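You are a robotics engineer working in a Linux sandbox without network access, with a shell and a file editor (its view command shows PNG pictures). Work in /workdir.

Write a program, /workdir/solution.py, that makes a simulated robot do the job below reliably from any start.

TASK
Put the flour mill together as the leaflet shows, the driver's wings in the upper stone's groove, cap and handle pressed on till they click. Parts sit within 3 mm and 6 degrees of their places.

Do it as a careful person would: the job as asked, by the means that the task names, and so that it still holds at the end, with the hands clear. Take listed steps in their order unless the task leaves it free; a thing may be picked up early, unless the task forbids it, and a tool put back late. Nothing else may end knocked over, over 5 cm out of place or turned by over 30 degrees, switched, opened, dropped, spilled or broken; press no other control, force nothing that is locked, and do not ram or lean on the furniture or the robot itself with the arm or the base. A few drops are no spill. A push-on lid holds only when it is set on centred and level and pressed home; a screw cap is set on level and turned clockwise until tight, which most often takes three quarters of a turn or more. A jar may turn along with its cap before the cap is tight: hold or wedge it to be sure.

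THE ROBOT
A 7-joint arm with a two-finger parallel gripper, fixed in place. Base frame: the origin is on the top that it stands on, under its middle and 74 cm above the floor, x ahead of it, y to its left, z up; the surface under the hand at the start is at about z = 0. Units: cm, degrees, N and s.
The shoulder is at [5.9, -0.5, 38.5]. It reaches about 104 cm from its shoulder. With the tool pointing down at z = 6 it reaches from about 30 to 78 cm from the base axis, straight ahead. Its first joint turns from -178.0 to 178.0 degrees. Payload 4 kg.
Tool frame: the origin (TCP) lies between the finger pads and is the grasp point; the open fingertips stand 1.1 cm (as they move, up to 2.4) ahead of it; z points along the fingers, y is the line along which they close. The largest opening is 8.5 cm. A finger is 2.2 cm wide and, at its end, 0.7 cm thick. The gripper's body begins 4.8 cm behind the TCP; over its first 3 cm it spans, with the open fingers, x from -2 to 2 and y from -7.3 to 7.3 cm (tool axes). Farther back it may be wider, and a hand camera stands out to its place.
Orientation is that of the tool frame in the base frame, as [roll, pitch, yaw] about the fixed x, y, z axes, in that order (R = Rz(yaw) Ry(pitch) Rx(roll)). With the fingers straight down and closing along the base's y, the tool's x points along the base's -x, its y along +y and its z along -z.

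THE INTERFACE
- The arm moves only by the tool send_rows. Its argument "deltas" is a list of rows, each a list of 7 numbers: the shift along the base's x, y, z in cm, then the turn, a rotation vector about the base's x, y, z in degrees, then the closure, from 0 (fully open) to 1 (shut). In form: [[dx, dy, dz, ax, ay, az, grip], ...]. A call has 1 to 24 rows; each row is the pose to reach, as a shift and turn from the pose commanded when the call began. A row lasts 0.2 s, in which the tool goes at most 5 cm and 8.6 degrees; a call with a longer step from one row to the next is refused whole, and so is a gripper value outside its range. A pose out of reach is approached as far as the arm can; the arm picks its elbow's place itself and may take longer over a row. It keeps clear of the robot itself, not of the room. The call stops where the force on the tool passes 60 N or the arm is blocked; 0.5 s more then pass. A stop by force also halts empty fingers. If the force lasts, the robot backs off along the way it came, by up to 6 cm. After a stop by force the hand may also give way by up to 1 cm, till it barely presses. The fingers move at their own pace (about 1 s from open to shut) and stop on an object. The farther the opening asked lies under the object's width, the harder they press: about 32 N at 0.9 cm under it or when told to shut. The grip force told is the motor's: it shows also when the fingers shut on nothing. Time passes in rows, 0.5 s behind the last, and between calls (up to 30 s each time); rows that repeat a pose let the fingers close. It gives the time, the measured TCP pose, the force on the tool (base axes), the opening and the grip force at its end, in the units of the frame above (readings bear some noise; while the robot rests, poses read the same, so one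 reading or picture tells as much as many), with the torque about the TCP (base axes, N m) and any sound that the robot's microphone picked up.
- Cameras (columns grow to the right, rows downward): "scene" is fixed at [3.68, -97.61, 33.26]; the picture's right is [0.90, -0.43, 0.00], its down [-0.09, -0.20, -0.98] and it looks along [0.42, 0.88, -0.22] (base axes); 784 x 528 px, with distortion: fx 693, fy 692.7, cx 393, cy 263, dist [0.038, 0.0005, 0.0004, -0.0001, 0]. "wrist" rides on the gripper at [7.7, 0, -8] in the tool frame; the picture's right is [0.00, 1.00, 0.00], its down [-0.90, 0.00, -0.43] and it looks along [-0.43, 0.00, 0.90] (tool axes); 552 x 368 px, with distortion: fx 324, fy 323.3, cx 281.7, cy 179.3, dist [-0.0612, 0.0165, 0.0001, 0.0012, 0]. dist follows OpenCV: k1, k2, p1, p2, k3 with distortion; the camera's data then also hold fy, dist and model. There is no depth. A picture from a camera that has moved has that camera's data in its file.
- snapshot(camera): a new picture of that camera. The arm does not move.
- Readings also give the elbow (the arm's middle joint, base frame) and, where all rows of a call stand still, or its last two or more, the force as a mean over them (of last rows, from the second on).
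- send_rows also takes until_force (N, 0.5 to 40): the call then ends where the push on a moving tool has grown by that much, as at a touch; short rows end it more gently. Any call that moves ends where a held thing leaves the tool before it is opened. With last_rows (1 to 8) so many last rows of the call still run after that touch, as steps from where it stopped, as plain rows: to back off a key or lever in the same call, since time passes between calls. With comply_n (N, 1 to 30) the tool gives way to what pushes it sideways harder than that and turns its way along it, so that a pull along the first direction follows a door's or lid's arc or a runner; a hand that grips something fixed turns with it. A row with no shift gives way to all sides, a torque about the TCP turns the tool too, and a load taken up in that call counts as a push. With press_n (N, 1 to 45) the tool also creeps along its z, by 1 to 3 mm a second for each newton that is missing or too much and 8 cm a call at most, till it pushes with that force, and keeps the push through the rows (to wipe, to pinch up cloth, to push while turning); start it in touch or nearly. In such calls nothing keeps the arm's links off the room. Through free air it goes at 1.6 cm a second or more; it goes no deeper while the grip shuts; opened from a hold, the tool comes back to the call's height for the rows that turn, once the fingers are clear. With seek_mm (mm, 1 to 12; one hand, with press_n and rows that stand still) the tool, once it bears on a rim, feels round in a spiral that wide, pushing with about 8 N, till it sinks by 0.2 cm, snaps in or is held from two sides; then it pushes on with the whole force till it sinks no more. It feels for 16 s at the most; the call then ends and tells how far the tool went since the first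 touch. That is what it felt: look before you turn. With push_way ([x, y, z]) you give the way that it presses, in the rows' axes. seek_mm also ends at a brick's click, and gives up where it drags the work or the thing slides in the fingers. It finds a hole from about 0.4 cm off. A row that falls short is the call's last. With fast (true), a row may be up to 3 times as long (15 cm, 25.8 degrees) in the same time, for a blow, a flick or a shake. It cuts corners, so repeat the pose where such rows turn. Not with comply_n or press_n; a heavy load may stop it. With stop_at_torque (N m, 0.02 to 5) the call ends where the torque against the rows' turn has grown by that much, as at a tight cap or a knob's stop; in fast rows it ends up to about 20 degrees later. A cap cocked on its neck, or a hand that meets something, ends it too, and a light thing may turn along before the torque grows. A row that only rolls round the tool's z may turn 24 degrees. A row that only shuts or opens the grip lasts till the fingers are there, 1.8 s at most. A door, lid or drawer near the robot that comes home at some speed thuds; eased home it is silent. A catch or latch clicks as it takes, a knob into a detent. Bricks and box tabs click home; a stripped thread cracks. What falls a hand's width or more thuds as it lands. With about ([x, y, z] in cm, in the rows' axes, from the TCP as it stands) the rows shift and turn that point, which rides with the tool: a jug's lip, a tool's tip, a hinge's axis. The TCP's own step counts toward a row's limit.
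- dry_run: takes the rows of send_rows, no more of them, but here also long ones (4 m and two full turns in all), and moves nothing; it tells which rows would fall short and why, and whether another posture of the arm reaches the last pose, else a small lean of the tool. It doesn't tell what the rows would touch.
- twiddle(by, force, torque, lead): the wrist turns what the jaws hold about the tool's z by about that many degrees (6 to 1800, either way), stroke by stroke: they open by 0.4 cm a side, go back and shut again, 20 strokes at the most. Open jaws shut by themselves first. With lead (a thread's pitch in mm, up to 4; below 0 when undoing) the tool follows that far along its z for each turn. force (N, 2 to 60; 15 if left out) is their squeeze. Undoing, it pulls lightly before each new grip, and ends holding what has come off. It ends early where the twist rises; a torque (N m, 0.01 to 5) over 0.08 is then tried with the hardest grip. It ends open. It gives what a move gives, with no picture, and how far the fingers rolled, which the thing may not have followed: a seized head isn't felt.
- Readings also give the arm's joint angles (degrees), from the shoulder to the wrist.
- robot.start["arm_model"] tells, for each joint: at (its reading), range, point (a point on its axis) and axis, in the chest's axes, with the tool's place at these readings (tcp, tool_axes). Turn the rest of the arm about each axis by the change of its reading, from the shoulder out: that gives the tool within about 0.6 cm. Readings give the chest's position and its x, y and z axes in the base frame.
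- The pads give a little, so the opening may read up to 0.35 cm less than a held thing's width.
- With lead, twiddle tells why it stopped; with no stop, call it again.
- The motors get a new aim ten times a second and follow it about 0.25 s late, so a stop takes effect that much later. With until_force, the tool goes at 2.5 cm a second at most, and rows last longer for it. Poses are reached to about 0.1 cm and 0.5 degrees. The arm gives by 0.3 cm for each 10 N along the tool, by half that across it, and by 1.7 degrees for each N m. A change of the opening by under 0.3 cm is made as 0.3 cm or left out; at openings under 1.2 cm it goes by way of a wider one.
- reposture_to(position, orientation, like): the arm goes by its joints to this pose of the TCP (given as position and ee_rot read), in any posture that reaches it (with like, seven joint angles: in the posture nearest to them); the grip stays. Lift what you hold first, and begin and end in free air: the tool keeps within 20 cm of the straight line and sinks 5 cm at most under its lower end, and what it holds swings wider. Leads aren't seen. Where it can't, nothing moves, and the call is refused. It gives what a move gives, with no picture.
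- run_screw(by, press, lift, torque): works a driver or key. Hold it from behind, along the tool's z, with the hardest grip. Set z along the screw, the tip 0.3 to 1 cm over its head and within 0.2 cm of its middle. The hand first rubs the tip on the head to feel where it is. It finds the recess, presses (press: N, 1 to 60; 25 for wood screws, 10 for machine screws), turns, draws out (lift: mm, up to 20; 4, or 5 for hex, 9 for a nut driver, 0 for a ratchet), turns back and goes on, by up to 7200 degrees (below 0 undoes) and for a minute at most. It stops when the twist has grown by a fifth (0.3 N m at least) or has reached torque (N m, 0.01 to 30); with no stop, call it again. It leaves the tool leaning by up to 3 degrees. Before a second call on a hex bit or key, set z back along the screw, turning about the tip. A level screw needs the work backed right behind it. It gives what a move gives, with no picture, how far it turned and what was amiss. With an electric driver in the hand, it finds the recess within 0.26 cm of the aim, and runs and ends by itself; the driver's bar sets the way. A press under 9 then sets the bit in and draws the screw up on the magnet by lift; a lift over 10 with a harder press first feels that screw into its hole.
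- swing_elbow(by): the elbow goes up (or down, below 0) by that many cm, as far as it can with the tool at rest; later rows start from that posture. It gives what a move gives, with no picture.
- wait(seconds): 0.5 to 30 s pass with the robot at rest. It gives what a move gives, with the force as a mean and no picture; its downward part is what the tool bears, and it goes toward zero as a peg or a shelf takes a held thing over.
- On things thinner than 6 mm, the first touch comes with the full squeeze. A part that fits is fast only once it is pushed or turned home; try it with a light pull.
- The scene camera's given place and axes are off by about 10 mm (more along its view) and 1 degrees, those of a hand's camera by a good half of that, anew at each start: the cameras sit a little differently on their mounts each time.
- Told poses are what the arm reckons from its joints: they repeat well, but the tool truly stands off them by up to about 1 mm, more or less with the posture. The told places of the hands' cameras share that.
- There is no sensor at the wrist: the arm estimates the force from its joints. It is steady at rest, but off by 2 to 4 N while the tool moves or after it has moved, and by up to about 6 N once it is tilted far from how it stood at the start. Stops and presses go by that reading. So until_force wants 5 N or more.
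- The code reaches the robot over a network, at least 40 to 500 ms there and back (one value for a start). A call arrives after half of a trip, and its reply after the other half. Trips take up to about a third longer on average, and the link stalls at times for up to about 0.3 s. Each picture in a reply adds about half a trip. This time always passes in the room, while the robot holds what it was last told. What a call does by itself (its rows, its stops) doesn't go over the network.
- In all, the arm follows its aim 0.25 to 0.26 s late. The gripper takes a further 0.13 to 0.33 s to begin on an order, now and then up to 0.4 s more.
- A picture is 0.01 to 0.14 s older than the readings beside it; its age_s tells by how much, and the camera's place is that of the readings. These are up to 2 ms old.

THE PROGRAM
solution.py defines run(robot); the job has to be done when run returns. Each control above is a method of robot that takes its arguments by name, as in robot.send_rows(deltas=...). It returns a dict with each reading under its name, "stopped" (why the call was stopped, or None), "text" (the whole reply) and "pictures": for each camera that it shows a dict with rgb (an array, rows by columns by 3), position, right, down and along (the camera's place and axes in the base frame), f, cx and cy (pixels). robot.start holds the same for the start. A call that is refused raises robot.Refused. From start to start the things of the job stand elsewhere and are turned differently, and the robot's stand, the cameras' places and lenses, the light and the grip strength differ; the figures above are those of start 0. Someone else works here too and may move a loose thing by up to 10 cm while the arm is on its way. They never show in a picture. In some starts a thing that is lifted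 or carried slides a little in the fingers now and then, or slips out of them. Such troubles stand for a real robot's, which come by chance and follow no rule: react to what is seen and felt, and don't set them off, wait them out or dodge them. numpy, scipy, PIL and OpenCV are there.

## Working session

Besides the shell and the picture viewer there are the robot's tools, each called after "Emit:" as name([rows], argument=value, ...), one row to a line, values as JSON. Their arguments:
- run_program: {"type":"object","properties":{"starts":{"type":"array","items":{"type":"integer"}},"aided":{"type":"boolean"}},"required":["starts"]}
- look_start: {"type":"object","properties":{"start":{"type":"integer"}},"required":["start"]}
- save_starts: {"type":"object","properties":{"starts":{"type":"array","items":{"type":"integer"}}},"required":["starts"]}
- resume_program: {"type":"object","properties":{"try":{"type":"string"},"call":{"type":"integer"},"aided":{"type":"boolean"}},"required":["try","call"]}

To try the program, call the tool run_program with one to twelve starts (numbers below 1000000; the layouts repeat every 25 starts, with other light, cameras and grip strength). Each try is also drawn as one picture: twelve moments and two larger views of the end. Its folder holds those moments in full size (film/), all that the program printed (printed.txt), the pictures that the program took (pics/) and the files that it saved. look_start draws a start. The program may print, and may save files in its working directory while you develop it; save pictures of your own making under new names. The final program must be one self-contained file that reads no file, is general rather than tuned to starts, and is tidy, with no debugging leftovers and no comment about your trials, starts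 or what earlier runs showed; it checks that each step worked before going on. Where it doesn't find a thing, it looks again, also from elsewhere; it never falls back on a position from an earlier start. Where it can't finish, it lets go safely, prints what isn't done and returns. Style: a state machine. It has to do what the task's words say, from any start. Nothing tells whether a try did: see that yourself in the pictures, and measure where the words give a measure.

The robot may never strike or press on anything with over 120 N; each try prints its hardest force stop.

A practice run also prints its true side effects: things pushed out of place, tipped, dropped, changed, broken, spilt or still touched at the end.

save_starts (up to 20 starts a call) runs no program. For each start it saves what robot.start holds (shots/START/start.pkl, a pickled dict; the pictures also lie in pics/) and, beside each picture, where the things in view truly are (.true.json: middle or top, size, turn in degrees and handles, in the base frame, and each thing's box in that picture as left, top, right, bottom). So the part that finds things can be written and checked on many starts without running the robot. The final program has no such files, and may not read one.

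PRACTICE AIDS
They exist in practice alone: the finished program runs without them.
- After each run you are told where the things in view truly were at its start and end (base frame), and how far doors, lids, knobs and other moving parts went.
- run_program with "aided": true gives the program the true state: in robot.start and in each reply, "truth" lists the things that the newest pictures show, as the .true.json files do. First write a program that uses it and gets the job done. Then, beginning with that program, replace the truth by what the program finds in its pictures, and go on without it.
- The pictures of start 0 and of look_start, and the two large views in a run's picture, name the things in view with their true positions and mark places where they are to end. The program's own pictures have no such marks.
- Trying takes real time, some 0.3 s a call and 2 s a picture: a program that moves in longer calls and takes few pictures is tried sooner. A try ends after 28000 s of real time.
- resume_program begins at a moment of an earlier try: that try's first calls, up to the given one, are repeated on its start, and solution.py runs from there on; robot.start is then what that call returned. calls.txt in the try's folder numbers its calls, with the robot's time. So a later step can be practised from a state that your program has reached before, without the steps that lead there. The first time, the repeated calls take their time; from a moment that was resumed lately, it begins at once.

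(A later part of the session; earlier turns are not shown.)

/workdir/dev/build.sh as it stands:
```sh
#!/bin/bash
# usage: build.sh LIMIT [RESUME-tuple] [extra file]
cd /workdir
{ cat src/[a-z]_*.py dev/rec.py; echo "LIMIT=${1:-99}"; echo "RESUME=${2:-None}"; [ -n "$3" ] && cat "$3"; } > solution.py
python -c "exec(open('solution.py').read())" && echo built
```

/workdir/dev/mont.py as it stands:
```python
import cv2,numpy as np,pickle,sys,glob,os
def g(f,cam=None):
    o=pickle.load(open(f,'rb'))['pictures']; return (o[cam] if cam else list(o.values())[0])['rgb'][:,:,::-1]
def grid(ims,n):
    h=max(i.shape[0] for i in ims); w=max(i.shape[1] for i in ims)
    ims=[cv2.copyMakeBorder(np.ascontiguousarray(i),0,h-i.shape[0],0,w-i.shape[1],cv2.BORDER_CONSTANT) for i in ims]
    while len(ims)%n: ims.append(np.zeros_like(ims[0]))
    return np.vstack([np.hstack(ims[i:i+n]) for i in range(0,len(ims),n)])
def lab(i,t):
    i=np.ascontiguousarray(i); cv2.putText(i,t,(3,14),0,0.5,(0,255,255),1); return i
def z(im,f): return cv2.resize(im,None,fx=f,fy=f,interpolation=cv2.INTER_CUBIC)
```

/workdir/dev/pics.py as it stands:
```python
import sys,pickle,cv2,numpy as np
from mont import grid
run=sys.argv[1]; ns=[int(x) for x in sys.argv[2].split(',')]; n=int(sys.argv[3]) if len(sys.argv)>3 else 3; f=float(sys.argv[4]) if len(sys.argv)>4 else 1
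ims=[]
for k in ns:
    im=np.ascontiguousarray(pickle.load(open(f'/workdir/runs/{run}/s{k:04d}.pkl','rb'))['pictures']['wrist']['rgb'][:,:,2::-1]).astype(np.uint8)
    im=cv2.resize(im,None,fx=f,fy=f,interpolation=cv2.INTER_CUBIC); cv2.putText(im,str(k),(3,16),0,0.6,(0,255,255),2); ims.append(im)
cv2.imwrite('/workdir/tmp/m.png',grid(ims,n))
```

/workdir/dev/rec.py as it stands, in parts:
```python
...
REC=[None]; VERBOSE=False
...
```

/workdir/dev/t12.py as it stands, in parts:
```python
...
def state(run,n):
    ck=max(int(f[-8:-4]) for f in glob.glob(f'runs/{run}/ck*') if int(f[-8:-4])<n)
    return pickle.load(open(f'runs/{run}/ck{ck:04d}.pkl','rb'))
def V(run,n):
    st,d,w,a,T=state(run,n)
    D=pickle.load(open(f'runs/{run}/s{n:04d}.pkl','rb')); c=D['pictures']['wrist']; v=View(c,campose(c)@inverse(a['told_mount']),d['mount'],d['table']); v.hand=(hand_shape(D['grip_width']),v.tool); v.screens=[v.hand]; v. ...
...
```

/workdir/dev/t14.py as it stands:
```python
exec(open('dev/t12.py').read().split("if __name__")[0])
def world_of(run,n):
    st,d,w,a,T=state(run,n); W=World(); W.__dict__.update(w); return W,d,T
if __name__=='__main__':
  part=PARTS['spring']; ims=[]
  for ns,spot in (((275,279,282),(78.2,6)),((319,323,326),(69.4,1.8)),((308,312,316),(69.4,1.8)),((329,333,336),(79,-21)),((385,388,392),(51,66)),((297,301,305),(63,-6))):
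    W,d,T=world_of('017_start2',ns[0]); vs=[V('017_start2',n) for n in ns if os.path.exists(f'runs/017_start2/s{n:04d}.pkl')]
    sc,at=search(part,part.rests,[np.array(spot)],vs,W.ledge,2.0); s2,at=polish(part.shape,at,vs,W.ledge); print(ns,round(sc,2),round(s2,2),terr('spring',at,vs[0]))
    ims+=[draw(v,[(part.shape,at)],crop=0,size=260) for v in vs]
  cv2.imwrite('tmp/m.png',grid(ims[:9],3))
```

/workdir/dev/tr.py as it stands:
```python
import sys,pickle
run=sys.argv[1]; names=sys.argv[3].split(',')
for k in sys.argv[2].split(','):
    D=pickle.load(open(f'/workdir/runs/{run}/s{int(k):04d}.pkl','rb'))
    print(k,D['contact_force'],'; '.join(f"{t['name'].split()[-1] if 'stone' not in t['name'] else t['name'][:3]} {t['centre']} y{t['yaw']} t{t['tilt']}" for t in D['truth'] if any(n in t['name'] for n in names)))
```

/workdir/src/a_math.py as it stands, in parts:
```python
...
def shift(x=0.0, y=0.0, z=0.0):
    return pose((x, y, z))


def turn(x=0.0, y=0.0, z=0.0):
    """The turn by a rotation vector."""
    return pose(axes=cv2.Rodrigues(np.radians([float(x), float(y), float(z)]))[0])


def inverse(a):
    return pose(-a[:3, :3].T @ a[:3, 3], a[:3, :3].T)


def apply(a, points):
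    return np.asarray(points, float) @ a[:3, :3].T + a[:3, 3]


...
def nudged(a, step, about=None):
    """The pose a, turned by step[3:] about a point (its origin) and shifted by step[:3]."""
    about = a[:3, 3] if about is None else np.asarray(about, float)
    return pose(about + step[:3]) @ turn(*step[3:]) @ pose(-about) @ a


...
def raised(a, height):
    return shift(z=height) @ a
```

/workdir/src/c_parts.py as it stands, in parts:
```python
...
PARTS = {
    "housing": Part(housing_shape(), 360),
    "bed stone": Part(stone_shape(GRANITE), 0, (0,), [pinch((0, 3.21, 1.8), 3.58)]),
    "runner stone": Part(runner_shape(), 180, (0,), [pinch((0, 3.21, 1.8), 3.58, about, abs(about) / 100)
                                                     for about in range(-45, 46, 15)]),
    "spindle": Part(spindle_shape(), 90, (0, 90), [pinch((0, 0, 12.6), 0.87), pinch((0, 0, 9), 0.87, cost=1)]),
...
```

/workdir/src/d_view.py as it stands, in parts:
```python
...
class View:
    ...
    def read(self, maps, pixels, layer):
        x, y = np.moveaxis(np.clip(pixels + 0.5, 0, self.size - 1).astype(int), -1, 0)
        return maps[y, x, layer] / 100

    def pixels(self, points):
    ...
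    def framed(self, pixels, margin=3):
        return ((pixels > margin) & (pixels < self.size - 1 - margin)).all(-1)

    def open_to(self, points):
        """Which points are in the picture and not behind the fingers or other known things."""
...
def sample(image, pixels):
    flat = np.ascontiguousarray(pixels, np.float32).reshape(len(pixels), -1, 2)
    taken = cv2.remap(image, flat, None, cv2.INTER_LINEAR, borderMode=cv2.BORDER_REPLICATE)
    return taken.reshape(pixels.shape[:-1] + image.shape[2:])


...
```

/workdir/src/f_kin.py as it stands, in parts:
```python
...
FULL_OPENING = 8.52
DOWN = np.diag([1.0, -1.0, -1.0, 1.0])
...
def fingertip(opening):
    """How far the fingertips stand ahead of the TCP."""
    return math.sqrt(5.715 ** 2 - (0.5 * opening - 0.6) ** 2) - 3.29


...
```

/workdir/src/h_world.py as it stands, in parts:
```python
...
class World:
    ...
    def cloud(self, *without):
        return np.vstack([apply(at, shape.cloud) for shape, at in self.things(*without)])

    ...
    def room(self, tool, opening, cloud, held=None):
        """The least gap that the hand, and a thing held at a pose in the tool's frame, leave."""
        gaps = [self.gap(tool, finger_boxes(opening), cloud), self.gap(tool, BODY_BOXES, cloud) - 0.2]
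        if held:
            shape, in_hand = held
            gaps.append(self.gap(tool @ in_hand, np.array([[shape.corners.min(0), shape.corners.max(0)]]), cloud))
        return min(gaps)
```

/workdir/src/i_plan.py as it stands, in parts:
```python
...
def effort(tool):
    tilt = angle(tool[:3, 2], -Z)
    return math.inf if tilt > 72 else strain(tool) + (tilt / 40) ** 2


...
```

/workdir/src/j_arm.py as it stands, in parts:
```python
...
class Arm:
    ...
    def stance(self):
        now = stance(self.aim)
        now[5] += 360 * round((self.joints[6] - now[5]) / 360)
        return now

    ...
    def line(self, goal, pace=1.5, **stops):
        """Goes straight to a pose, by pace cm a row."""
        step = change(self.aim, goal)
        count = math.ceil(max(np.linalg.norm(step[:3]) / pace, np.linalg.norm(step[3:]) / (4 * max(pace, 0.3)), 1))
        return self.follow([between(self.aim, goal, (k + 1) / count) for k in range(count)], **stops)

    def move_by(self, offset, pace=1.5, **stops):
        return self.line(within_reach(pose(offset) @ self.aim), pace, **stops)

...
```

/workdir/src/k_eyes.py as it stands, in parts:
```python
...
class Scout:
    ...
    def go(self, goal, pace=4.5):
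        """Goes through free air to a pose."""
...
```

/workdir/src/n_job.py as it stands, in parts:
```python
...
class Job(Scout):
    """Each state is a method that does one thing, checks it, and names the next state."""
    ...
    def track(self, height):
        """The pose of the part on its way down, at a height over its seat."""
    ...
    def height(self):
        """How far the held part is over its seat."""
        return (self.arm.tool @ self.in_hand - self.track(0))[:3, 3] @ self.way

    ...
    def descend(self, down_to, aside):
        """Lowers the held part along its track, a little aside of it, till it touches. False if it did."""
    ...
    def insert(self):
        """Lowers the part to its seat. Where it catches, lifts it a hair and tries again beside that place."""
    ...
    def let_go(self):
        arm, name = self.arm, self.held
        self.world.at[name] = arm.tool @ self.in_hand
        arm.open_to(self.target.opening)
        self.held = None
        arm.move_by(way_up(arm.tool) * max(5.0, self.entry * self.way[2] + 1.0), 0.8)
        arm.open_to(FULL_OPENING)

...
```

View /workdir/tmp/m.png

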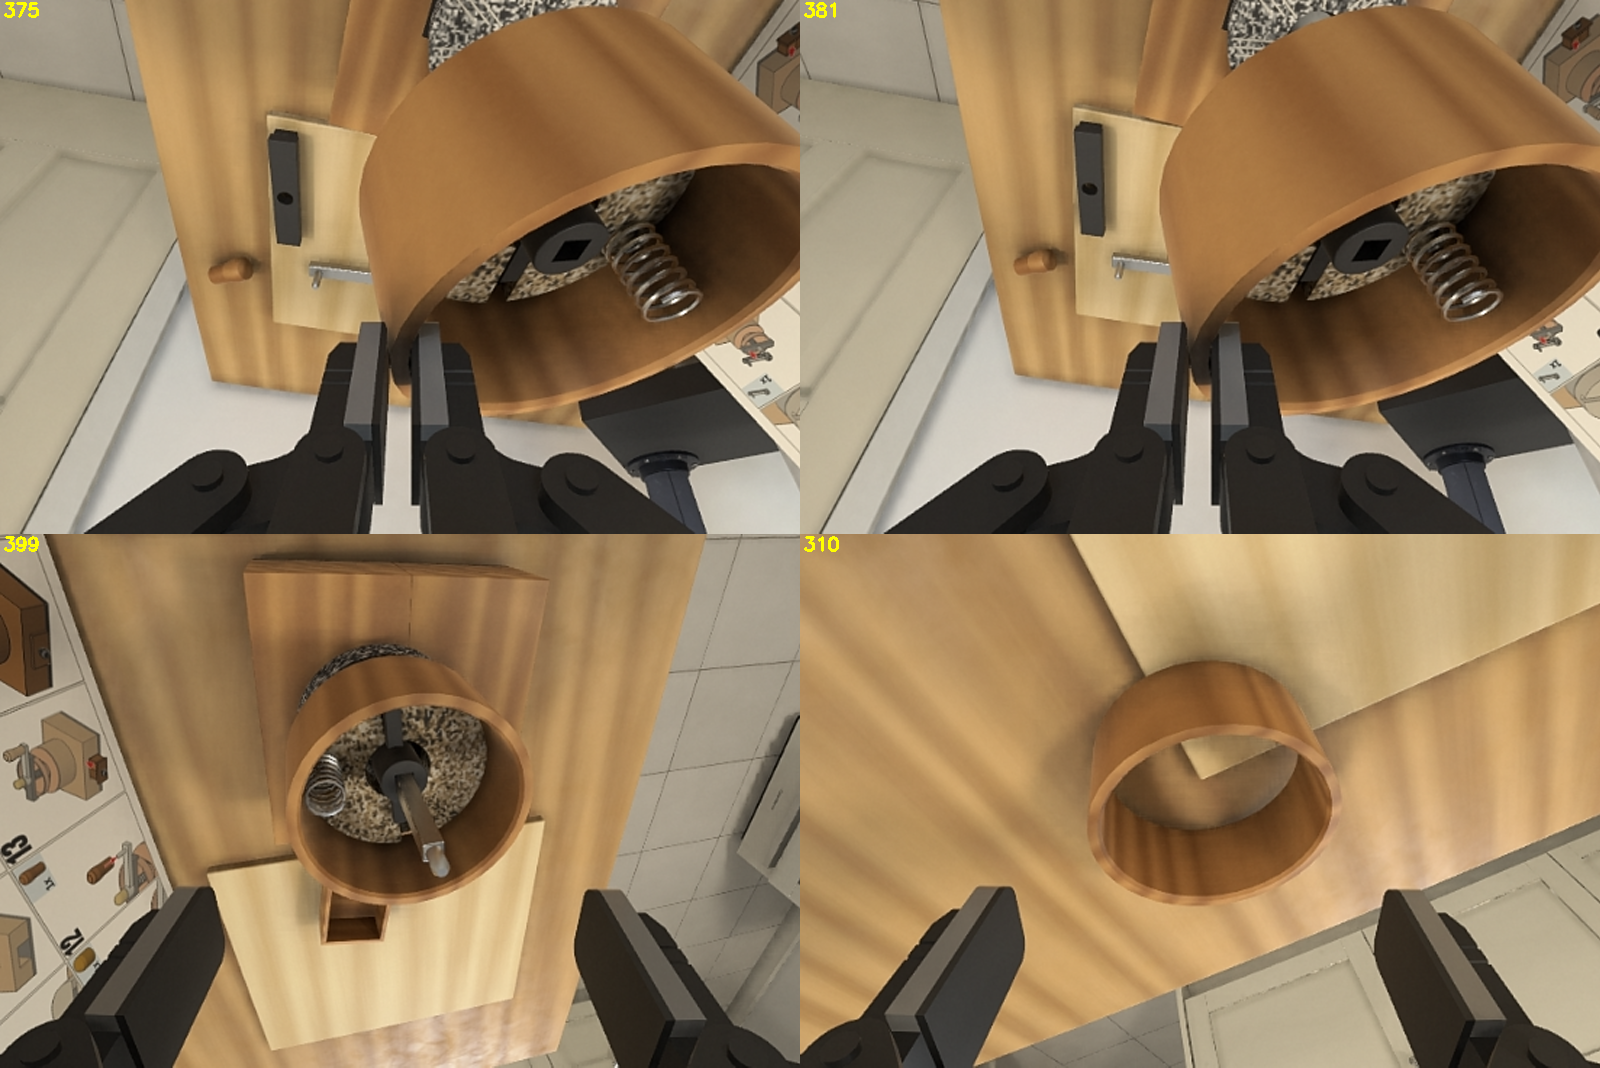

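```bash
cd /workdir && python dev/tr.py 018_start5 389,430,507 hoop,runner,bed | cut -c1-200; cat > dev/t15.py <<'EOF'
exec(open('dev/t14.py').read().split("if __name__")[0])
run='018_start7'; W,d,T=world_of(run,313); at=W.at['hoop']; sh=PARTS['hoop'].shape
vs=[V(run,n) for n in (302,307,310,314)]
W2,d2,T=world_of(run,329); v=V(run,327); sets=[(at,vs),(v.tool@d2['in_hand'],[v])]
ims=[]
for at,views in sets:
  for side in ('far','near'):
    rs=np.arange(4.8,6.1,0.02); zs=np.r_[np.arange(-0.4,1.6,0.03),np.arange(3.8,5.8,0.03)]; M=np.zeros((len(zs),len(rs))); C=M+1e-6
    for v in views:
        e=apply(inverse(at),v.eye); a0=math.atan2(e[1],e[0])+(math.pi if side=='far' else 0); A=a0+np.linspace(-1.2,1.2,60)
        for i,z in enumerate(zs):
            P=np.stack([rs[:,None]*np.cos(A),rs[:,None]*np.sin(A),z+0*rs[:,None]*A],-1); px=v.pixels(apply(at,P))
            t=sample(v.tones,px)[...,0]; ok=v.framed(px).all(0)&v.open_to(apply(at,P[len(rs)//2]))
            g=np.gradient(np.log(t+8),axis=0)[:,ok]; M[i]+=np.abs(g).sum(1); C[i]+=ok.sum()
    M/=C; im=cv2.applyColorMap(np.clip(M/M.max()*255,0,255).astype(np.uint8),cv2.COLORMAP_JET); im=cv2.resize(im[::-1],None,fx=6,fy=6,interpolation=cv2.INTER_NEAREST)
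    for r in (5.0,5.2,5.4,5.6,5.8): x=int((r-4.8)/0.02*6+3); cv2.line(im,(x,0),(x,im.shape[0]),(255,255,255),1); cv2.putText(im,str(r),(x+2,12),0,0.4,(255,255,255))
    for z in (0,0.5,1,4.4,4.9,5.4): y=int((len(zs)-1-np.abs(zs-z).argmin())*6+3); cv2.line(im,(0,y),(im.shape[1],y),(255,255,255),1); cv2.putText(im,str(z),(2,y-2),0,0.4,(255,255,255))
    ims.append(im)
cv2.imwrite('tmp/m.png',np.hstack(ims))
EOF
python dev/t15.py
```

```text
389 [-1.1, -1.5, 0.3] bed [52.2, 10.0, 7.3] y54.0 t0; run [52.1, 9.9, 9.5] y-43.0 t0; hoop [52.1, 10.0, 12.6] y-132.0 t1
430 [-1.7, -1.4, -5.9] bed [52.2, 10.0, 7.3] y54.0 t0; run [51.0, 9.7, 21.0] y-44.0 t9; hoop [51.6, 9.8, 24.3] y-131.0 t12
507 [-2.0, -0.2, 2.2] bed [52.2, 10.0, 7.3] y54.0 t0; run [51.0, 10.3, 9.5] y-49.0 t0; hoop [51.6, 10.4, 12.4] y173.0 t7Traceback (most recent call last):
  File "/workdir/dev/t15.py", line 1, in <module>
    exec(open('dev/t14.py').read().split("if __name__")[0])
    ~~~~^^^^^^^^^^^^^^^^^^^^^^^^^^^^^^^^^^^^^^^^^^^^^^^^^^^
  File "<string>", line 1
    exec(open('dev/t12.py').read().split("
                                         ^
SyntaxError: unterminated string literal (detected at line 1)
```

View /workdir/tmp/m.png

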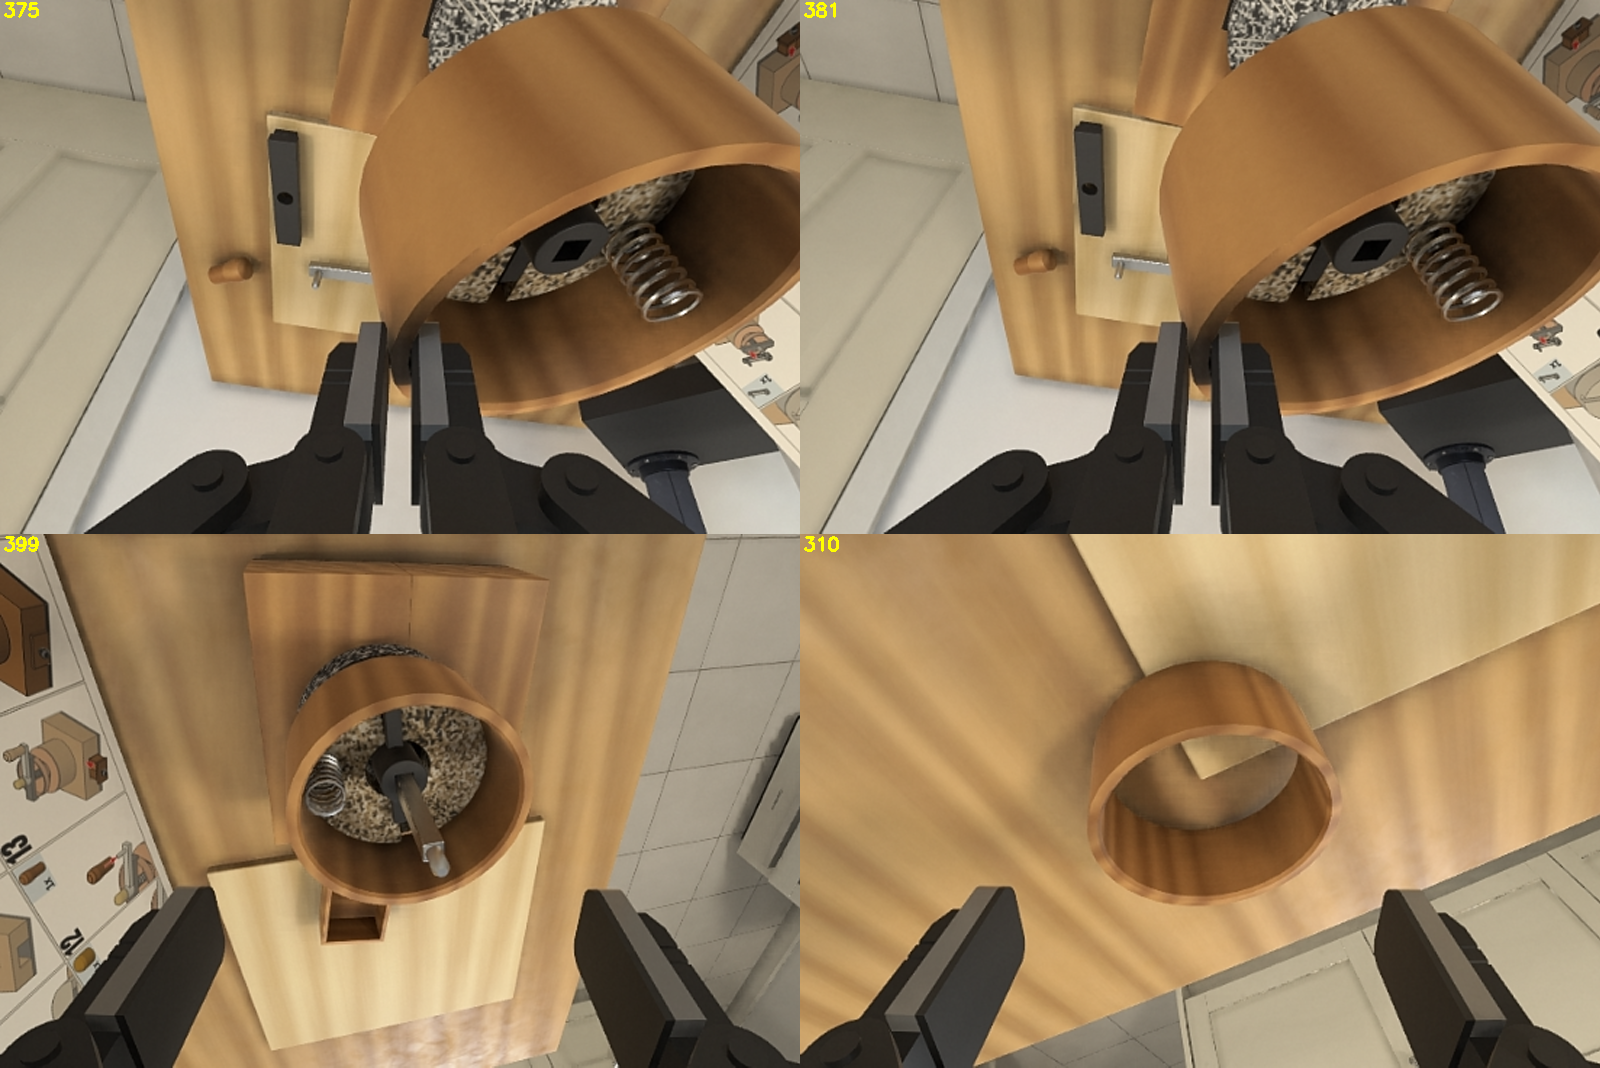

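```bash
cd /workdir && { sed '/^if __name__/,$d' dev/t12.py; cat <<'EOF'
def world_of(run,n):
    st,d,w,a,T=state(run,n); W=World(); W.__dict__.update(w); return W,d,T
EOF
} > dev/off.py && sed -i "1s/.*/exec(open('dev\/off.py').read())/" dev/t15.py && python dev/t15.py
```

```text
(no output)
```

View /workdir/tmp/m.png

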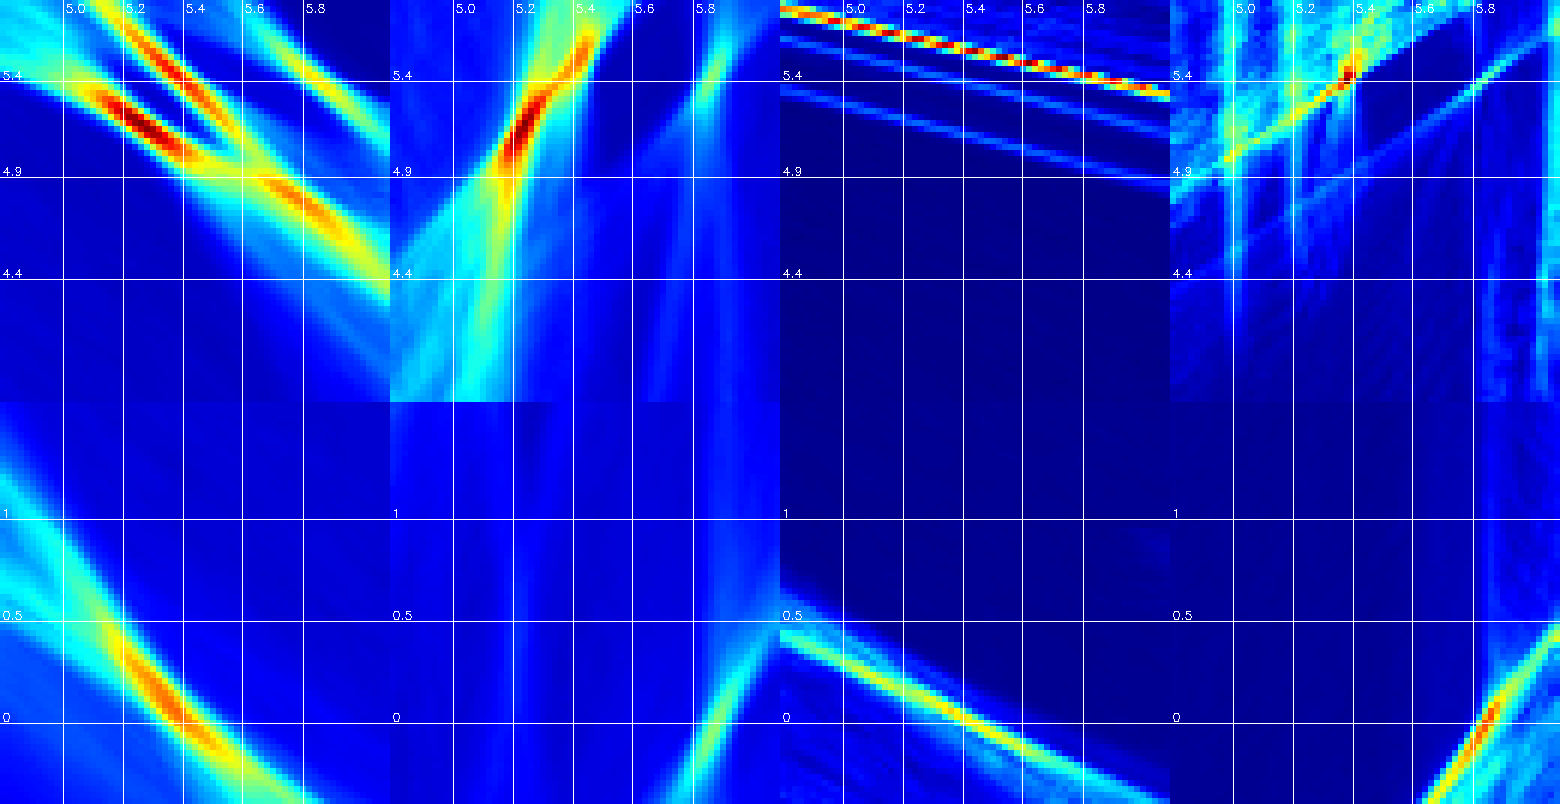

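```bash
cd /workdir && ls runs/018_start7/ck03* runs/018_start5/ck03* | tr '\n' ' ' && cat > dev/ex8.py <<'EOF'
def T(job):
    job.arm.robot.snapshot(camera='wrist'); t=REC[0].truth
    return '; '.join(f"{n[:4]} {t[n]['centre']} y{t[n]['yaw']} t{t[n]['tilt']}" for n in ('wooden hoop','runner stone','bed stone'))
def experiment(job,state):
    arm=job.arm
    def at(h,yaw): return nudged(job.track(h),np.r_[0,0,0,0,0,yaw])@inverse(job.in_hand)
    for yaw in YAWS:
        arm.line(at(max(job.height(),5.2),yaw),0.8); arm.line(at(5.2,yaw),1.0)
        free=arm.line(at(1.2,yaw),0.14,until_force=7)
        print('yaw',yaw,free,round(job.height(),2),arm.force,T(job))
        if not free:
            for f in (12,20,30):
                free=arm.line(at(1.2,yaw),0.14,until_force=f)
                print('   push',f,free,round(job.height(),2),arm.force,T(job))
                if free: break
            return
        free=arm.line(at(5.2,yaw),0.2,until_force=7)
        print('   up',free,arm.force,T(job))
YAWS=(15,7.5,22.5,-7.5,-15,0)
EOF
dev/build.sh 99 "('018_start7',328)" dev/ex8.py
```

```text
runs/018_start5/ck0307.pkl runs/018_start5/ck0318.pkl runs/018_start5/ck0326.pkl runs/018_start5/ck0329.pkl runs/018_start5/ck0338.pkl runs/018_start5/ck0341.pkl runs/018_start5/ck0344.pkl runs/018_start5/ck0354.pkl runs/018_start5/ck0366.pkl runs/018_start5/ck0374.pkl runs/018_start5/ck0377.pkl runs/018_start5/ck0383.pkl runs/018_start7/ck0310.pkl runs/018_start7/ck0318.pkl runs/018_start7/ck0322.pkl runs/018_start7/ck0328.pkl runs/018_start7/ck0371.pkl runs/018_start7/ck0372.pkl runs/018_start7/ck0373.pkl runs/018_start7/ck0382.pkl runs/018_start7/ck0386.pkl runs/018_start7/ck0389.pkl runs/018_start7/ck0399.pkl built
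```

Emit:
resume_program(try="018_start7", call=328, aided=true)

```text
start 7: the program crashed; ended at 804 s after 0 calls; force stops 0; side effects: mill hoop is still touched; picture: runs/019_start7/film.png
truly, at the start (base frame, cm): flour mill housing middle [53.3, 11.3, 3.5], turned 131.0 degrees; bed stone middle [76.9, 6.6, 2.1], turned 106.0 degrees; runner stone middle [88.1, -2.1, 2.0], turned 138.0 degrees; wooden hoop middle [71.5, -28.5, 3.3], turned 108.0 degrees; flour drawer middle [62.6, -3.1, 2.9], turned -146.0 degrees; spindle middle [23.0, 25.1, 8.8], turned 135.0 degrees; winged driver middle [42.8, 25.1, 2.2], turned 135.0 degrees; short spring middle [28.3, 34.5, 2.6], turned -44.0 degrees; hopper middle [32.4, 20.2, 3.3], turned -56.0 degrees; bearing bar middle [49.4, 32.7, 1.9], turned 138.0 degrees; mill crank middle [37.3, 34.4, 2.5], turned 48.0 degrees; crank handle middle [44.7, 46.0, 1.2], turned -12.0 degrees; spindle cap middle [39.0, 30.1, 2.0], turned 132.0 degrees; flour mill leaflet middle [34.0, -9.1, 13.3], turned 134.0 degrees; millstone board middle [72.5, -8.8, 0.5], turned 135.0 degrees
truly, at the end (base frame, cm): flour mill housing middle [53.3, 11.3, 3.5], turned 131.0 degrees; bed stone middle [52.4, 10.4, 7.3], turned 53.0 degrees; runner stone middle [52.5, 10.3, 9.5], turned -49.0 degrees; wooden hoop middle [52.4, 10.5, 22.8], turned -19.0 degrees; flour drawer middle [62.6, -3.1, 2.9], turned -146.0 degrees; spindle middle [52.3, 10.4, 11.8], turned -49.0 degrees; winged driver middle [52.3, 10.5, 11.0], turned 131.0 degrees; short spring middle [52.3, 10.6, 13.8], turned -57.0 degrees; hopper middle [32.4, 20.2, 3.3], turned -56.0 degrees; bearing bar middle [49.4, 32.7, 1.9], turned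 138.0 degrees; mill crank middle [37.3, 34.4, 2.5], turned 48.0 degrees; crank handle middle [44.7, 46.0, 1.2], turned -12.0 degrees; spindle cap middle [39.0, 30.1, 2.0], turned 132.0 degrees; hopper board middle [35.0, 28.6, 1.9], turned 135.0 degrees; flour mill leaflet middle [34.0, -9.1, 13.3], turned 134.0 degrees; millstone board middle [72.5, -8.8, 0.5], turned 135.0 degrees
Traceback (most recent call last):
  File "solution.py", line 1785, in run
    if RESUME: return resume(robot)  #dbg
                      ~~~~~~^^^^^^^
  File "solution.py", line 1849, in resume
    job=Job(robot); job.world.__dict__.update(w); job.arm.__dict__.update(a); job.arm.robot=robot
  File "solution.py", line 1482, in __init__
    super().__init__(robot)
    ~~~~~~~~~~~~~~~~^^^^^^^
  File "solution.py", line 1242, in __init__
    self.arm = Arm(robot)
               ~~~^^^^^^^
  File "solution.py", line 1166, in __init__
    self.told_mount = inverse(self.tool) @ camera_pose(robot.start["pictures"]["wrist"])
                                                       ~~~~~~~~~~~~~~~~~~~~~~~^^^^^^^^^
KeyError: 'wrist'
```

```bash
cd /workdir && python - <<'EOF'
s=open('dev/rec.py').read()
s=s.replace("    job=Job(robot); job.world","    robot.start={**robot.start,'pictures':{'wrist':dict(position=X,right=X,down=Y,along=Z)}}\n    job=Job(robot); job.world")
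open('dev/rec.py','w').write(s)
EOF
dev/build.sh 99 "('018_start7',328)" dev/ex8.py
```

```text
built
```

Emit:
resume_program(try="018_start7", call=328, aided=true)

```text
start 7: the program ran to its end; ended at 818 s after 8 calls; force stops 0; side effects: mill hoop is still touched; picture: runs/020_start7/film.png
truly, at the start (base frame, cm): flour mill housing middle [53.3, 11.3, 3.5], turned 131.0 degrees; bed stone middle [76.9, 6.6, 2.1], turned 106.0 degrees; runner stone middle [88.1, -2.1, 2.0], turned 138.0 degrees; wooden hoop middle [71.5, -28.5, 3.3], turned 108.0 degrees; flour drawer middle [62.6, -3.1, 2.9], turned -146.0 degrees; spindle middle [23.0, 25.1, 8.8], turned 135.0 degrees; winged driver middle [42.8, 25.1, 2.2], turned 135.0 degrees; short spring middle [28.3, 34.5, 2.6], turned -44.0 degrees; hopper middle [32.4, 20.2, 3.3], turned -56.0 degrees; bearing bar middle [49.4, 32.7, 1.9], turned 138.0 degrees; mill crank middle [37.3, 34.4, 2.5], turned 48.0 degrees; crank handle middle [44.7, 46.0, 1.2], turned -12.0 degrees; spindle cap middle [39.0, 30.1, 2.0], turned 132.0 degrees; flour mill leaflet middle [34.0, -9.1, 13.3], turned 134.0 degrees; millstone board middle [72.5, -8.8, 0.5], turned 135.0 degrees
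truly, at the end (base frame, cm): flour mill housing middle [53.3, 11.3, 3.5], turned 131.0 degrees; bed stone middle [52.4, 10.4, 7.3], turned 53.0 degrees; runner stone middle [52.4, 10.3, 9.5], turned -48.0 degrees; wooden hoop middle [52.5, 10.4, 11.4], turned -4.0 degrees; flour drawer middle [62.6, -3.1, 2.9], turned -146.0 degrees; spindle middle [52.3, 10.4, 11.8], turned -48.0 degrees; winged driver middle [52.3, 10.4, 11.0], turned 132.0 degrees; short spring middle [52.2, 10.5, 13.8], turned -56.0 degrees; hopper middle [32.4, 20.2, 3.3], turned -56.0 degrees; bearing bar middle [49.4, 32.7, 1.9], turned 138.0 degrees; mill crank middle [37.3, 34.4, 2.5], turned 48.0 degrees; crank handle middle [44.7, 46.0, 1.2], turned -12.0 degrees; spindle cap middle [39.0, 30.1, 2.0], turned 132.0 degrees; hopper board middle [35.0, 28.6, 1.9], turned 135.0 degrees; flour mill leaflet middle [34.0, -9.1, 13.3], turned 134.0 degrees; millstone board middle [72.5, -8.8, 0.5], turned 135.0 degrees
yaw 15 False 3.28 [1.3 0.5 2.1] wood [52.4, 10.4, 12.1] y-5.0 t1; runn [52.5, 10.3, 9.5] y-49.0 t0; bed  [52.4, 10.4, 7.3] y53.0 t0
   push 12 False 2.94 [1.9 2.  2.5] wood [52.4, 10.4, 12.0] y-4.0 t3; runn [52.4, 10.3, 9.6] y-48.0 t1; bed  [52.4, 10.4, 7.3] y53.0 t0
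   push 20 True 2.03 [ 0.7  4.4 15.6] wood [52.5, 10.4, 11.4] y-4.0 t6; runn [52.4, 10.3, 9.5] y-48.0 t0; bed  [52.4, 10.4, 7.3] y53.0 t0
```

```bash
cd /workdir && sed -i 's/^YAWS=.*/YAWS=(7.5,22.5,5,10,-7.5,3,12)/' dev/ex8.py && dev/build.sh 99 "('018_start7',328)" dev/ex8.py
```

```text
built
```

Emit:
resume_program(try="018_start7", call=328, aided=true)

```text
start 7: the program ran to its end; ended at 818 s after 8 calls; force stops 0; side effects: mill hoop is still touched; picture: runs/021_start7/film.png
truly, at the start (base frame, cm): flour mill housing middle [53.3, 11.3, 3.5], turned 131.0 degrees; bed stone middle [76.9, 6.6, 2.1], turned 106.0 degrees; runner stone middle [88.1, -2.1, 2.0], turned 138.0 degrees; wooden hoop middle [71.5, -28.5, 3.3], turned 108.0 degrees; flour drawer middle [62.6, -3.1, 2.9], turned -146.0 degrees; spindle middle [23.0, 25.1, 8.8], turned 135.0 degrees; winged driver middle [42.8, 25.1, 2.2], turned 135.0 degrees; short spring middle [28.3, 34.5, 2.6], turned -44.0 degrees; hopper middle [32.4, 20.2, 3.3], turned -56.0 degrees; bearing bar middle [49.4, 32.7, 1.9], turned 138.0 degrees; mill crank middle [37.3, 34.4, 2.5], turned 48.0 degrees; crank handle middle [44.7, 46.0, 1.2], turned -12.0 degrees; spindle cap middle [39.0, 30.1, 2.0], turned 132.0 degrees; flour mill leaflet middle [34.0, -9.1, 13.3], turned 134.0 degrees; millstone board middle [72.5, -8.8, 0.5], turned 135.0 degrees
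truly, at the end (base frame, cm): flour mill housing middle [53.3, 11.3, 3.5], turned 131.0 degrees; bed stone middle [52.4, 10.4, 7.3], turned 53.0 degrees; runner stone middle [52.4, 10.3, 9.5], turned -48.0 degrees; wooden hoop middle [52.5, 10.5, 11.5], turned -11.0 degrees; flour drawer middle [62.6, -3.1, 2.9], turned -146.0 degrees; spindle middle [52.3, 10.5, 11.8], turned -49.0 degrees; winged driver middle [52.3, 10.5, 11.0], turned 132.0 degrees; short spring middle [52.2, 10.6, 13.8], turned -56.0 degrees; hopper middle [32.4, 20.2, 3.3], turned -56.0 degrees; bearing bar middle [49.4, 32.7, 1.9], turned 138.0 degrees; mill crank middle [37.3, 34.4, 2.5], turned 48.0 degrees; crank handle middle [44.7, 46.0, 1.2], turned -12.0 degrees; spindle cap middle [39.0, 30.1, 2.0], turned 132.0 degrees; hopper board middle [35.0, 28.6, 1.9], turned 135.0 degrees; flour mill leaflet middle [34.0, -9.1, 13.3], turned 134.0 degrees; millstone board middle [72.5, -8.8, 0.5], turned 135.0 degrees
yaw 7.5 False 4.02 [1.1 1.1 1.2] wood [52.4, 10.5, 12.9] y-12.0 t1; runn [52.5, 10.3, 9.5] y-49.0 t0; bed  [52.4, 10.4, 7.3] y53.0 t0
   push 12 False 3.82 [1.4 1.3 1.5] wood [52.4, 10.4, 12.8] y-12.0 t2; runn [52.4, 10.3, 9.5] y-48.0 t0; bed  [52.4, 10.4, 7.3] y53.0 t0
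   push 20 True 2.05 [ 1.4  4.4 15.4] wood [52.5, 10.5, 11.5] y-11.0 t6; runn [52.4, 10.3, 9.5] y-48.0 t0; bed  [52.4, 10.4, 7.3] y53.0 t0
```

```bash
cd /workdir
cat > dev/ex9.py <<'EOF'
def T(job):
    job.arm.robot.snapshot(camera='wrist'); t=REC[0].truth
    return '; '.join(f"{n[:4]} {t[n]['centre']} y{t[n]['yaw']} t{t[n]['tilt']}" for n in ('wooden hoop','runner stone'))
def experiment(job,state):
    arm=job.arm; world=job.world
    job.descend(1.2,np.zeros(6)); h=job.height(); job.let_go()
    home=job.track(0); cloud=world.cloud('hoop')
    pairs=[[home@turn(z=yaw+s)@shift(3.2,0,5.4)@turn(y=lean)@shift(-1.1,0,fingertip(FULL_OPENING))@turn(z=s+f)@DOWN for s in (0,180)] for yaw in range(0,180,15) for lean in (20,25) for f in (0,180)]
    cost=lambda t: effort(t)+10*max(1.0-world.room(t,FULL_OPENING,cloud),0)
    tools=min(pairs,key=lambda p:sum(map(cost,p))); print([(cost(t),stance(t),world.room(t,FULL_OPENING,cloud)) for t in tools])
    proud=[h,h]; force=15
    for k in range(10):
        tool=tools[k%2]; world.at['hoop']=job.track(max(proud))
        job.go(raised(tool,max(proud)+1.2))
        arm.line(raised(tool,-1.5),0.25,until_force=force)
        now=(arm.tool-tool)[2,3]; print(k,force,round(now,2),arm.force,arm.opening,T(job))
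        if proud[k%2]-now<0.5: force=min(force+6,40)
        proud[k%2]=now
        arm.move_by(Z*2.5,0.8)
        if max(proud)<0.25: break
EOF
dev/build.sh 99 "('018_start7',328)" dev/ex9.py
```

```text
built
```

Emit:
resume_program(try="018_start7", call=328, aided=true)

```text
start 7: the program ran to its end; ended at 933 s after 62 calls; force stops 0; side effects: none; picture: runs/022_start7/film.png
truly, at the start (base frame, cm): flour mill housing middle [53.3, 11.3, 3.5], turned 131.0 degrees; bed stone middle [76.9, 6.6, 2.1], turned 106.0 degrees; runner stone middle [88.1, -2.1, 2.0], turned 138.0 degrees; wooden hoop middle [71.5, -28.5, 3.3], turned 108.0 degrees; flour drawer middle [62.6, -3.1, 2.9], turned -146.0 degrees; spindle middle [23.0, 25.1, 8.8], turned 135.0 degrees; winged driver middle [42.8, 25.1, 2.2], turned 135.0 degrees; short spring middle [28.3, 34.5, 2.6], turned -44.0 degrees; hopper middle [32.4, 20.2, 3.3], turned -56.0 degrees; bearing bar middle [49.4, 32.7, 1.9], turned 138.0 degrees; mill crank middle [37.3, 34.4, 2.5], turned 48.0 degrees; crank handle middle [44.7, 46.0, 1.2], turned -12.0 degrees; spindle cap middle [39.0, 30.1, 2.0], turned 132.0 degrees; flour mill leaflet middle [34.0, -9.1, 13.3], turned 134.0 degrees; millstone board middle [72.5, -8.8, 0.5], turned 135.0 degrees
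truly, at the end (base frame, cm): flour mill housing middle [53.3, 11.3, 3.5], turned 131.0 degrees; bed stone middle [52.3, 10.5, 7.3], turned 53.0 degrees; runner stone middle [52.4, 10.6, 9.5], turned -50.0 degrees; wooden hoop middle [52.4, 10.6, 9.0], turned -19.0 degrees; flour drawer middle [62.6, -3.1, 2.9], turned -146.0 degrees; spindle middle [52.3, 10.6, 11.8], turned -50.0 degrees; winged driver middle [52.3, 10.6, 11.0], turned 130.0 degrees; short spring middle [52.2, 10.6, 13.8], turned -57.0 degrees; hopper middle [32.4, 20.2, 3.3], turned -56.0 degrees; bearing bar middle [49.4, 32.7, 1.9], turned 138.0 degrees; mill crank middle [37.3, 34.4, 2.5], turned 48.0 degrees; crank handle middle [44.7, 46.0, 1.2], turned -12.0 degrees; spindle cap middle [39.0, 30.1, 2.0], turned 132.0 degrees; flour mill leaflet middle [34.0, -9.1, 13.3], turned 134.0 degrees; millstone board middle [72.5, -8.8, 0.5], turned 135.0 degrees; hopper board middle [35.0, 28.6, 1.9], turned 135.0 degrees
[(0.394634084164816, array([ 15.28,  49.05,  13.19, -20.67,  14.29,  55.4 ]), 1.0050889825485998), (np.float64(0.5658473729433338), array([  9.83,  46.23,  13.2 ,  21.73, -12.09,  60.84]), 0.9820875425643278)]
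0 15 1.64 [-0.5  1.   0.5] 8.52 wood [52.6, 10.7, 11.3] y-19.0 t11; runn [52.4, 10.3, 9.5] y-49.0 t0
1 15 2.61 [-0.5  3.   0.1] 8.52 wood [52.6, 10.7, 11.1] y-19.0 t9; runn [52.4, 10.3, 9.5] y-49.0 t0
2 15 0.99 [-0.3  1.3  1.8] 8.52 wood [52.6, 10.8, 10.8] y-19.0 t13; runn [52.4, 10.4, 9.5] y-49.0 t0
3 15 2.32 [-1.3  3.8 -0.2] 8.52 wood [52.6, 10.7, 10.7] y-19.0 t11; runn [52.4, 10.4, 9.5] y-49.0 t0
4 21 0.37 [-0.4  1.3  0.6] 8.52 wood [52.6, 10.9, 10.4] y-19.0 t16; runn [52.5, 10.6, 9.5] y-49.0 t0
5 21 1.31 [-0.9  2.8 -0.3] 8.52 wood [52.5, 10.8, 9.8] y-18.0 t10; runn [52.5, 10.6, 9.5] y-49.0 t0
6 21 -0.41 [ 4.5 -2.5 18.1] 8.69 wood [52.5, 10.8, 9.8] y-18.0 t9; runn [52.5, 10.6, 9.5] y-49.0 t0
7 21 0.4 [-0.4  2.1 -0.6] 8.52 wood [52.4, 10.7, 9.3] y-18.0 t4; runn [52.4, 10.6, 9.5] y-50.0 t0
8 21 -0.38 [-1.  -4.2 19.9] 8.64 wood [52.4, 10.6, 9.2] y-19.0 t3; runn [52.4, 10.6, 9.5] y-50.0 t0
9 27 -0.22 [-2.2 -1.3  3.8] 8.57 wood [52.4, 10.6, 9.0] y-19.0 t1; runn [52.4, 10.6, 9.5] y-50.0 t0
```

```bash
cd /workdir && python - <<'EOF'
s=open('dev/ex9.py').read()
s=s.replace('shift(3.2,0,5.4)','shift(3.5,0,5.4)')
i=s.index("    proud=[h,h]")
s=s[:i]+'''    proud=[h,h]; lead=0.8
    for k in range(14):
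        tool=tools[k%2]; world.at['hoop']=job.track(max(proud))
        job.go(raised(tool,max(proud)+1.2))
        arm.line(raised(tool,max(min(proud)-lead,-1.0)),0.3,until_force=36)
        now=(arm.tool-tool)[2,3]; print(k,round(now,2),arm.force,T(job))
        if proud[k%2]-now<0.3: lead+=0.2
        proud[k%2]=now
        arm.move_by(Z*2.5,0.8)
        if max(proud)<0.0: break
'''
open('dev/ex9.py','w').write(s)
EOF
dev/build.sh 99 "('018_start7',328)" dev/ex9.py
```

```text
built
```

Emit:
resume_program(try="018_start7", call=328, aided=true)

```text
start 7: the program ran to its end; ended at 950 s after 78 calls; force stops 0; side effects: none; picture: runs/023_start7/film.png
truly, at the start (base frame, cm): flour mill housing middle [53.3, 11.3, 3.5], turned 131.0 degrees; bed stone middle [76.9, 6.6, 2.1], turned 106.0 degrees; runner stone middle [88.1, -2.1, 2.0], turned 138.0 degrees; wooden hoop middle [71.5, -28.5, 3.3], turned 108.0 degrees; flour drawer middle [62.6, -3.1, 2.9], turned -146.0 degrees; spindle middle [23.0, 25.1, 8.8], turned 135.0 degrees; winged driver middle [42.8, 25.1, 2.2], turned 135.0 degrees; short spring middle [28.3, 34.5, 2.6], turned -44.0 degrees; hopper middle [32.4, 20.2, 3.3], turned -56.0 degrees; bearing bar middle [49.4, 32.7, 1.9], turned 138.0 degrees; mill crank middle [37.3, 34.4, 2.5], turned 48.0 degrees; crank handle middle [44.7, 46.0, 1.2], turned -12.0 degrees; spindle cap middle [39.0, 30.1, 2.0], turned 132.0 degrees; flour mill leaflet middle [34.0, -9.1, 13.3], turned 134.0 degrees; millstone board middle [72.5, -8.8, 0.5], turned 135.0 degrees
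truly, at the end (base frame, cm): flour mill housing middle [53.3, 11.3, 3.5], turned 131.0 degrees; bed stone middle [52.4, 10.4, 7.3], turned 53.0 degrees; runner stone middle [52.3, 10.3, 9.5], turned -49.0 degrees; wooden hoop middle [52.4, 10.3, 9.0], turned -19.0 degrees; flour drawer middle [62.6, -3.1, 2.9], turned -146.0 degrees; spindle middle [52.3, 10.4, 11.8], turned -49.0 degrees; winged driver middle [52.3, 10.5, 11.0], turned 131.0 degrees; short spring middle [52.2, 10.6, 13.8], turned -56.0 degrees; hopper middle [32.4, 20.2, 3.3], turned -56.0 degrees; bearing bar middle [49.4, 32.7, 1.9], turned 138.0 degrees; mill crank middle [37.3, 34.4, 2.5], turned 48.0 degrees; crank handle middle [44.7, 46.0, 1.2], turned -12.0 degrees; spindle cap middle [39.0, 30.1, 2.0], turned 132.0 degrees; flour mill leaflet middle [34.0, -9.1, 13.3], turned 134.0 degrees; hopper board middle [35.0, 28.6, 1.9], turned 135.0 degrees; millstone board middle [72.5, -8.8, 0.5], turned 135.0 degrees
[(0.394634084164816, array([ 15.57,  49.22,  13.19, -20.6 ,  14.39,  55.11]), 1.1318744610708091), (np.float64(0.3869967390859807), array([  9.51,  46.08,  13.2 ,  21.8 , -11.97,  61.17]), 1.090608046597109)]
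0 2.74 [0.2 1.  7.5] wood [52.4, 10.5, 12.0] y-19.0 t3; runn [52.4, 10.3, 9.5] y-49.0 t0
1 2.56 [-2.3 -2.1 12.9] wood [52.4, 10.3, 11.7] y-19.0 t1; runn [52.4, 10.3, 9.5] y-49.0 t0
2 2.24 [1.6 2.1 9.8] wood [52.4, 10.4, 11.5] y-19.0 t2; runn [52.4, 10.3, 9.5] y-49.0 t0
3 2.12 [-3.9 -2.1 13.8] wood [52.4, 10.3, 11.3] y-19.0 t2; runn [52.4, 10.3, 9.5] y-49.0 t0
4 1.86 [-1.1  2.1 10. ] wood [52.4, 10.3, 11.1] y-19.0 t2; runn [52.4, 10.3, 9.5] y-49.0 t0
5 1.68 [-3.8 -0.1 13.9] wood [52.4, 10.3, 10.9] y-19.0 t2; runn [52.3, 10.3, 9.5] y-49.0 t0
6 1.49 [-0.5  3.1 11.3] wood [52.4, 10.3, 10.7] y-19.0 t1; runn [52.3, 10.3, 9.5] y-49.0 t0
7 1.26 [-3.3 -0.6 12.9] wood [52.4, 10.3, 10.5] y-19.0 t2; runn [52.3, 10.3, 9.5] y-49.0 t0
8 0.96 [-0.8  1.3 10.8] wood [52.4, 10.4, 10.2] y-19.0 t2; runn [52.3, 10.3, 9.5] y-49.0 t0
9 0.73 [-3.6 -0.4 12.4] wood [52.4, 10.3, 9.9] y-19.0 t2; runn [52.3, 10.3, 9.5] y-49.0 t0
10 0.45 [-0.2  2.9 10.9] wood [52.4, 10.4, 9.7] y-19.0 t2; runn [52.3, 10.3, 9.5] y-49.0 t0
11 0.23 [-3.7 -2.8 13.8] wood [52.4, 10.3, 9.4] y-19.0 t2; runn [52.3, 10.3, 9.5] y-49.0 t0
12 -0.03 [-2.3  1.5 10.1] wood [52.4, 10.4, 9.2] y-19.0 t2; runn [52.3, 10.3, 9.5] y-49.0 t0
13 -0.17 [-2.8 -1.6 14.7] wood [52.4, 10.3, 9.0] y-19.0 t1; runn [52.3, 10.3, 9.5] y-49.0 t0
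```

```bash
cd /workdir && ls runs/018_start5/o*held* runs/018_start7/o*held* | sed 's/.*start//; s/_held_0.jpg//' | tr '\n' ' '; python - <<'EOF'
import sys,glob,cv2; sys.path.insert(0,'dev')
from mont import grid
a=sorted(glob.glob('runs/018_start5/o*held*')); b=sorted(glob.glob('runs/018_start7/o*held*'))
cv2.imwrite('tmp/m.png',grid([cv2.imread(f) for f in a[4:8]+a[9:10]+a[11:14]+b[4:6]+b[8:10]],4))
EOF
```

```text
5/o0100 5/o0103 5/o0166 5/o0169 5/o0205 5/o0208 5/o0211 5/o0216 5/o0242 5/o0286 5/o0289 5/o0331 5/o0334 5/o0337 5/o0379 5/o0382 5/o0389 5/o0415 5/o0430 5/o0433 5/o0439 5/o0486 5/o0489 5/o0492 5/o0495 7/o0101 7/o0104 7/o0146 7/o0149 7/o0186 7/o0189 7/o0232 7/o0235 7/o0279 7/o0282 7/o0324 7/o0327 7/o0334 7/o0360 7/o0375 7/o0378 7/o0381 7/o0423 7/o0426 7/o0429 7/o0434 7/o0460 7/o0475 7/o0478 7/o0483 7/o0509 7/o0524 7/o0527 7/o0532 7/o0558 7/o0573 7/o0576 7/o0617 7/o0620 7/o0624 7/o0650 7/o0665 7/o0668 7/o0672 7/o0698 7/o0713 7/o0716 7/o0720 7/o0746 7/o0761 7/o0764 7/o0768 7/o0794 7/o0809 7/o0812 7/o0816 7/o0842 
```

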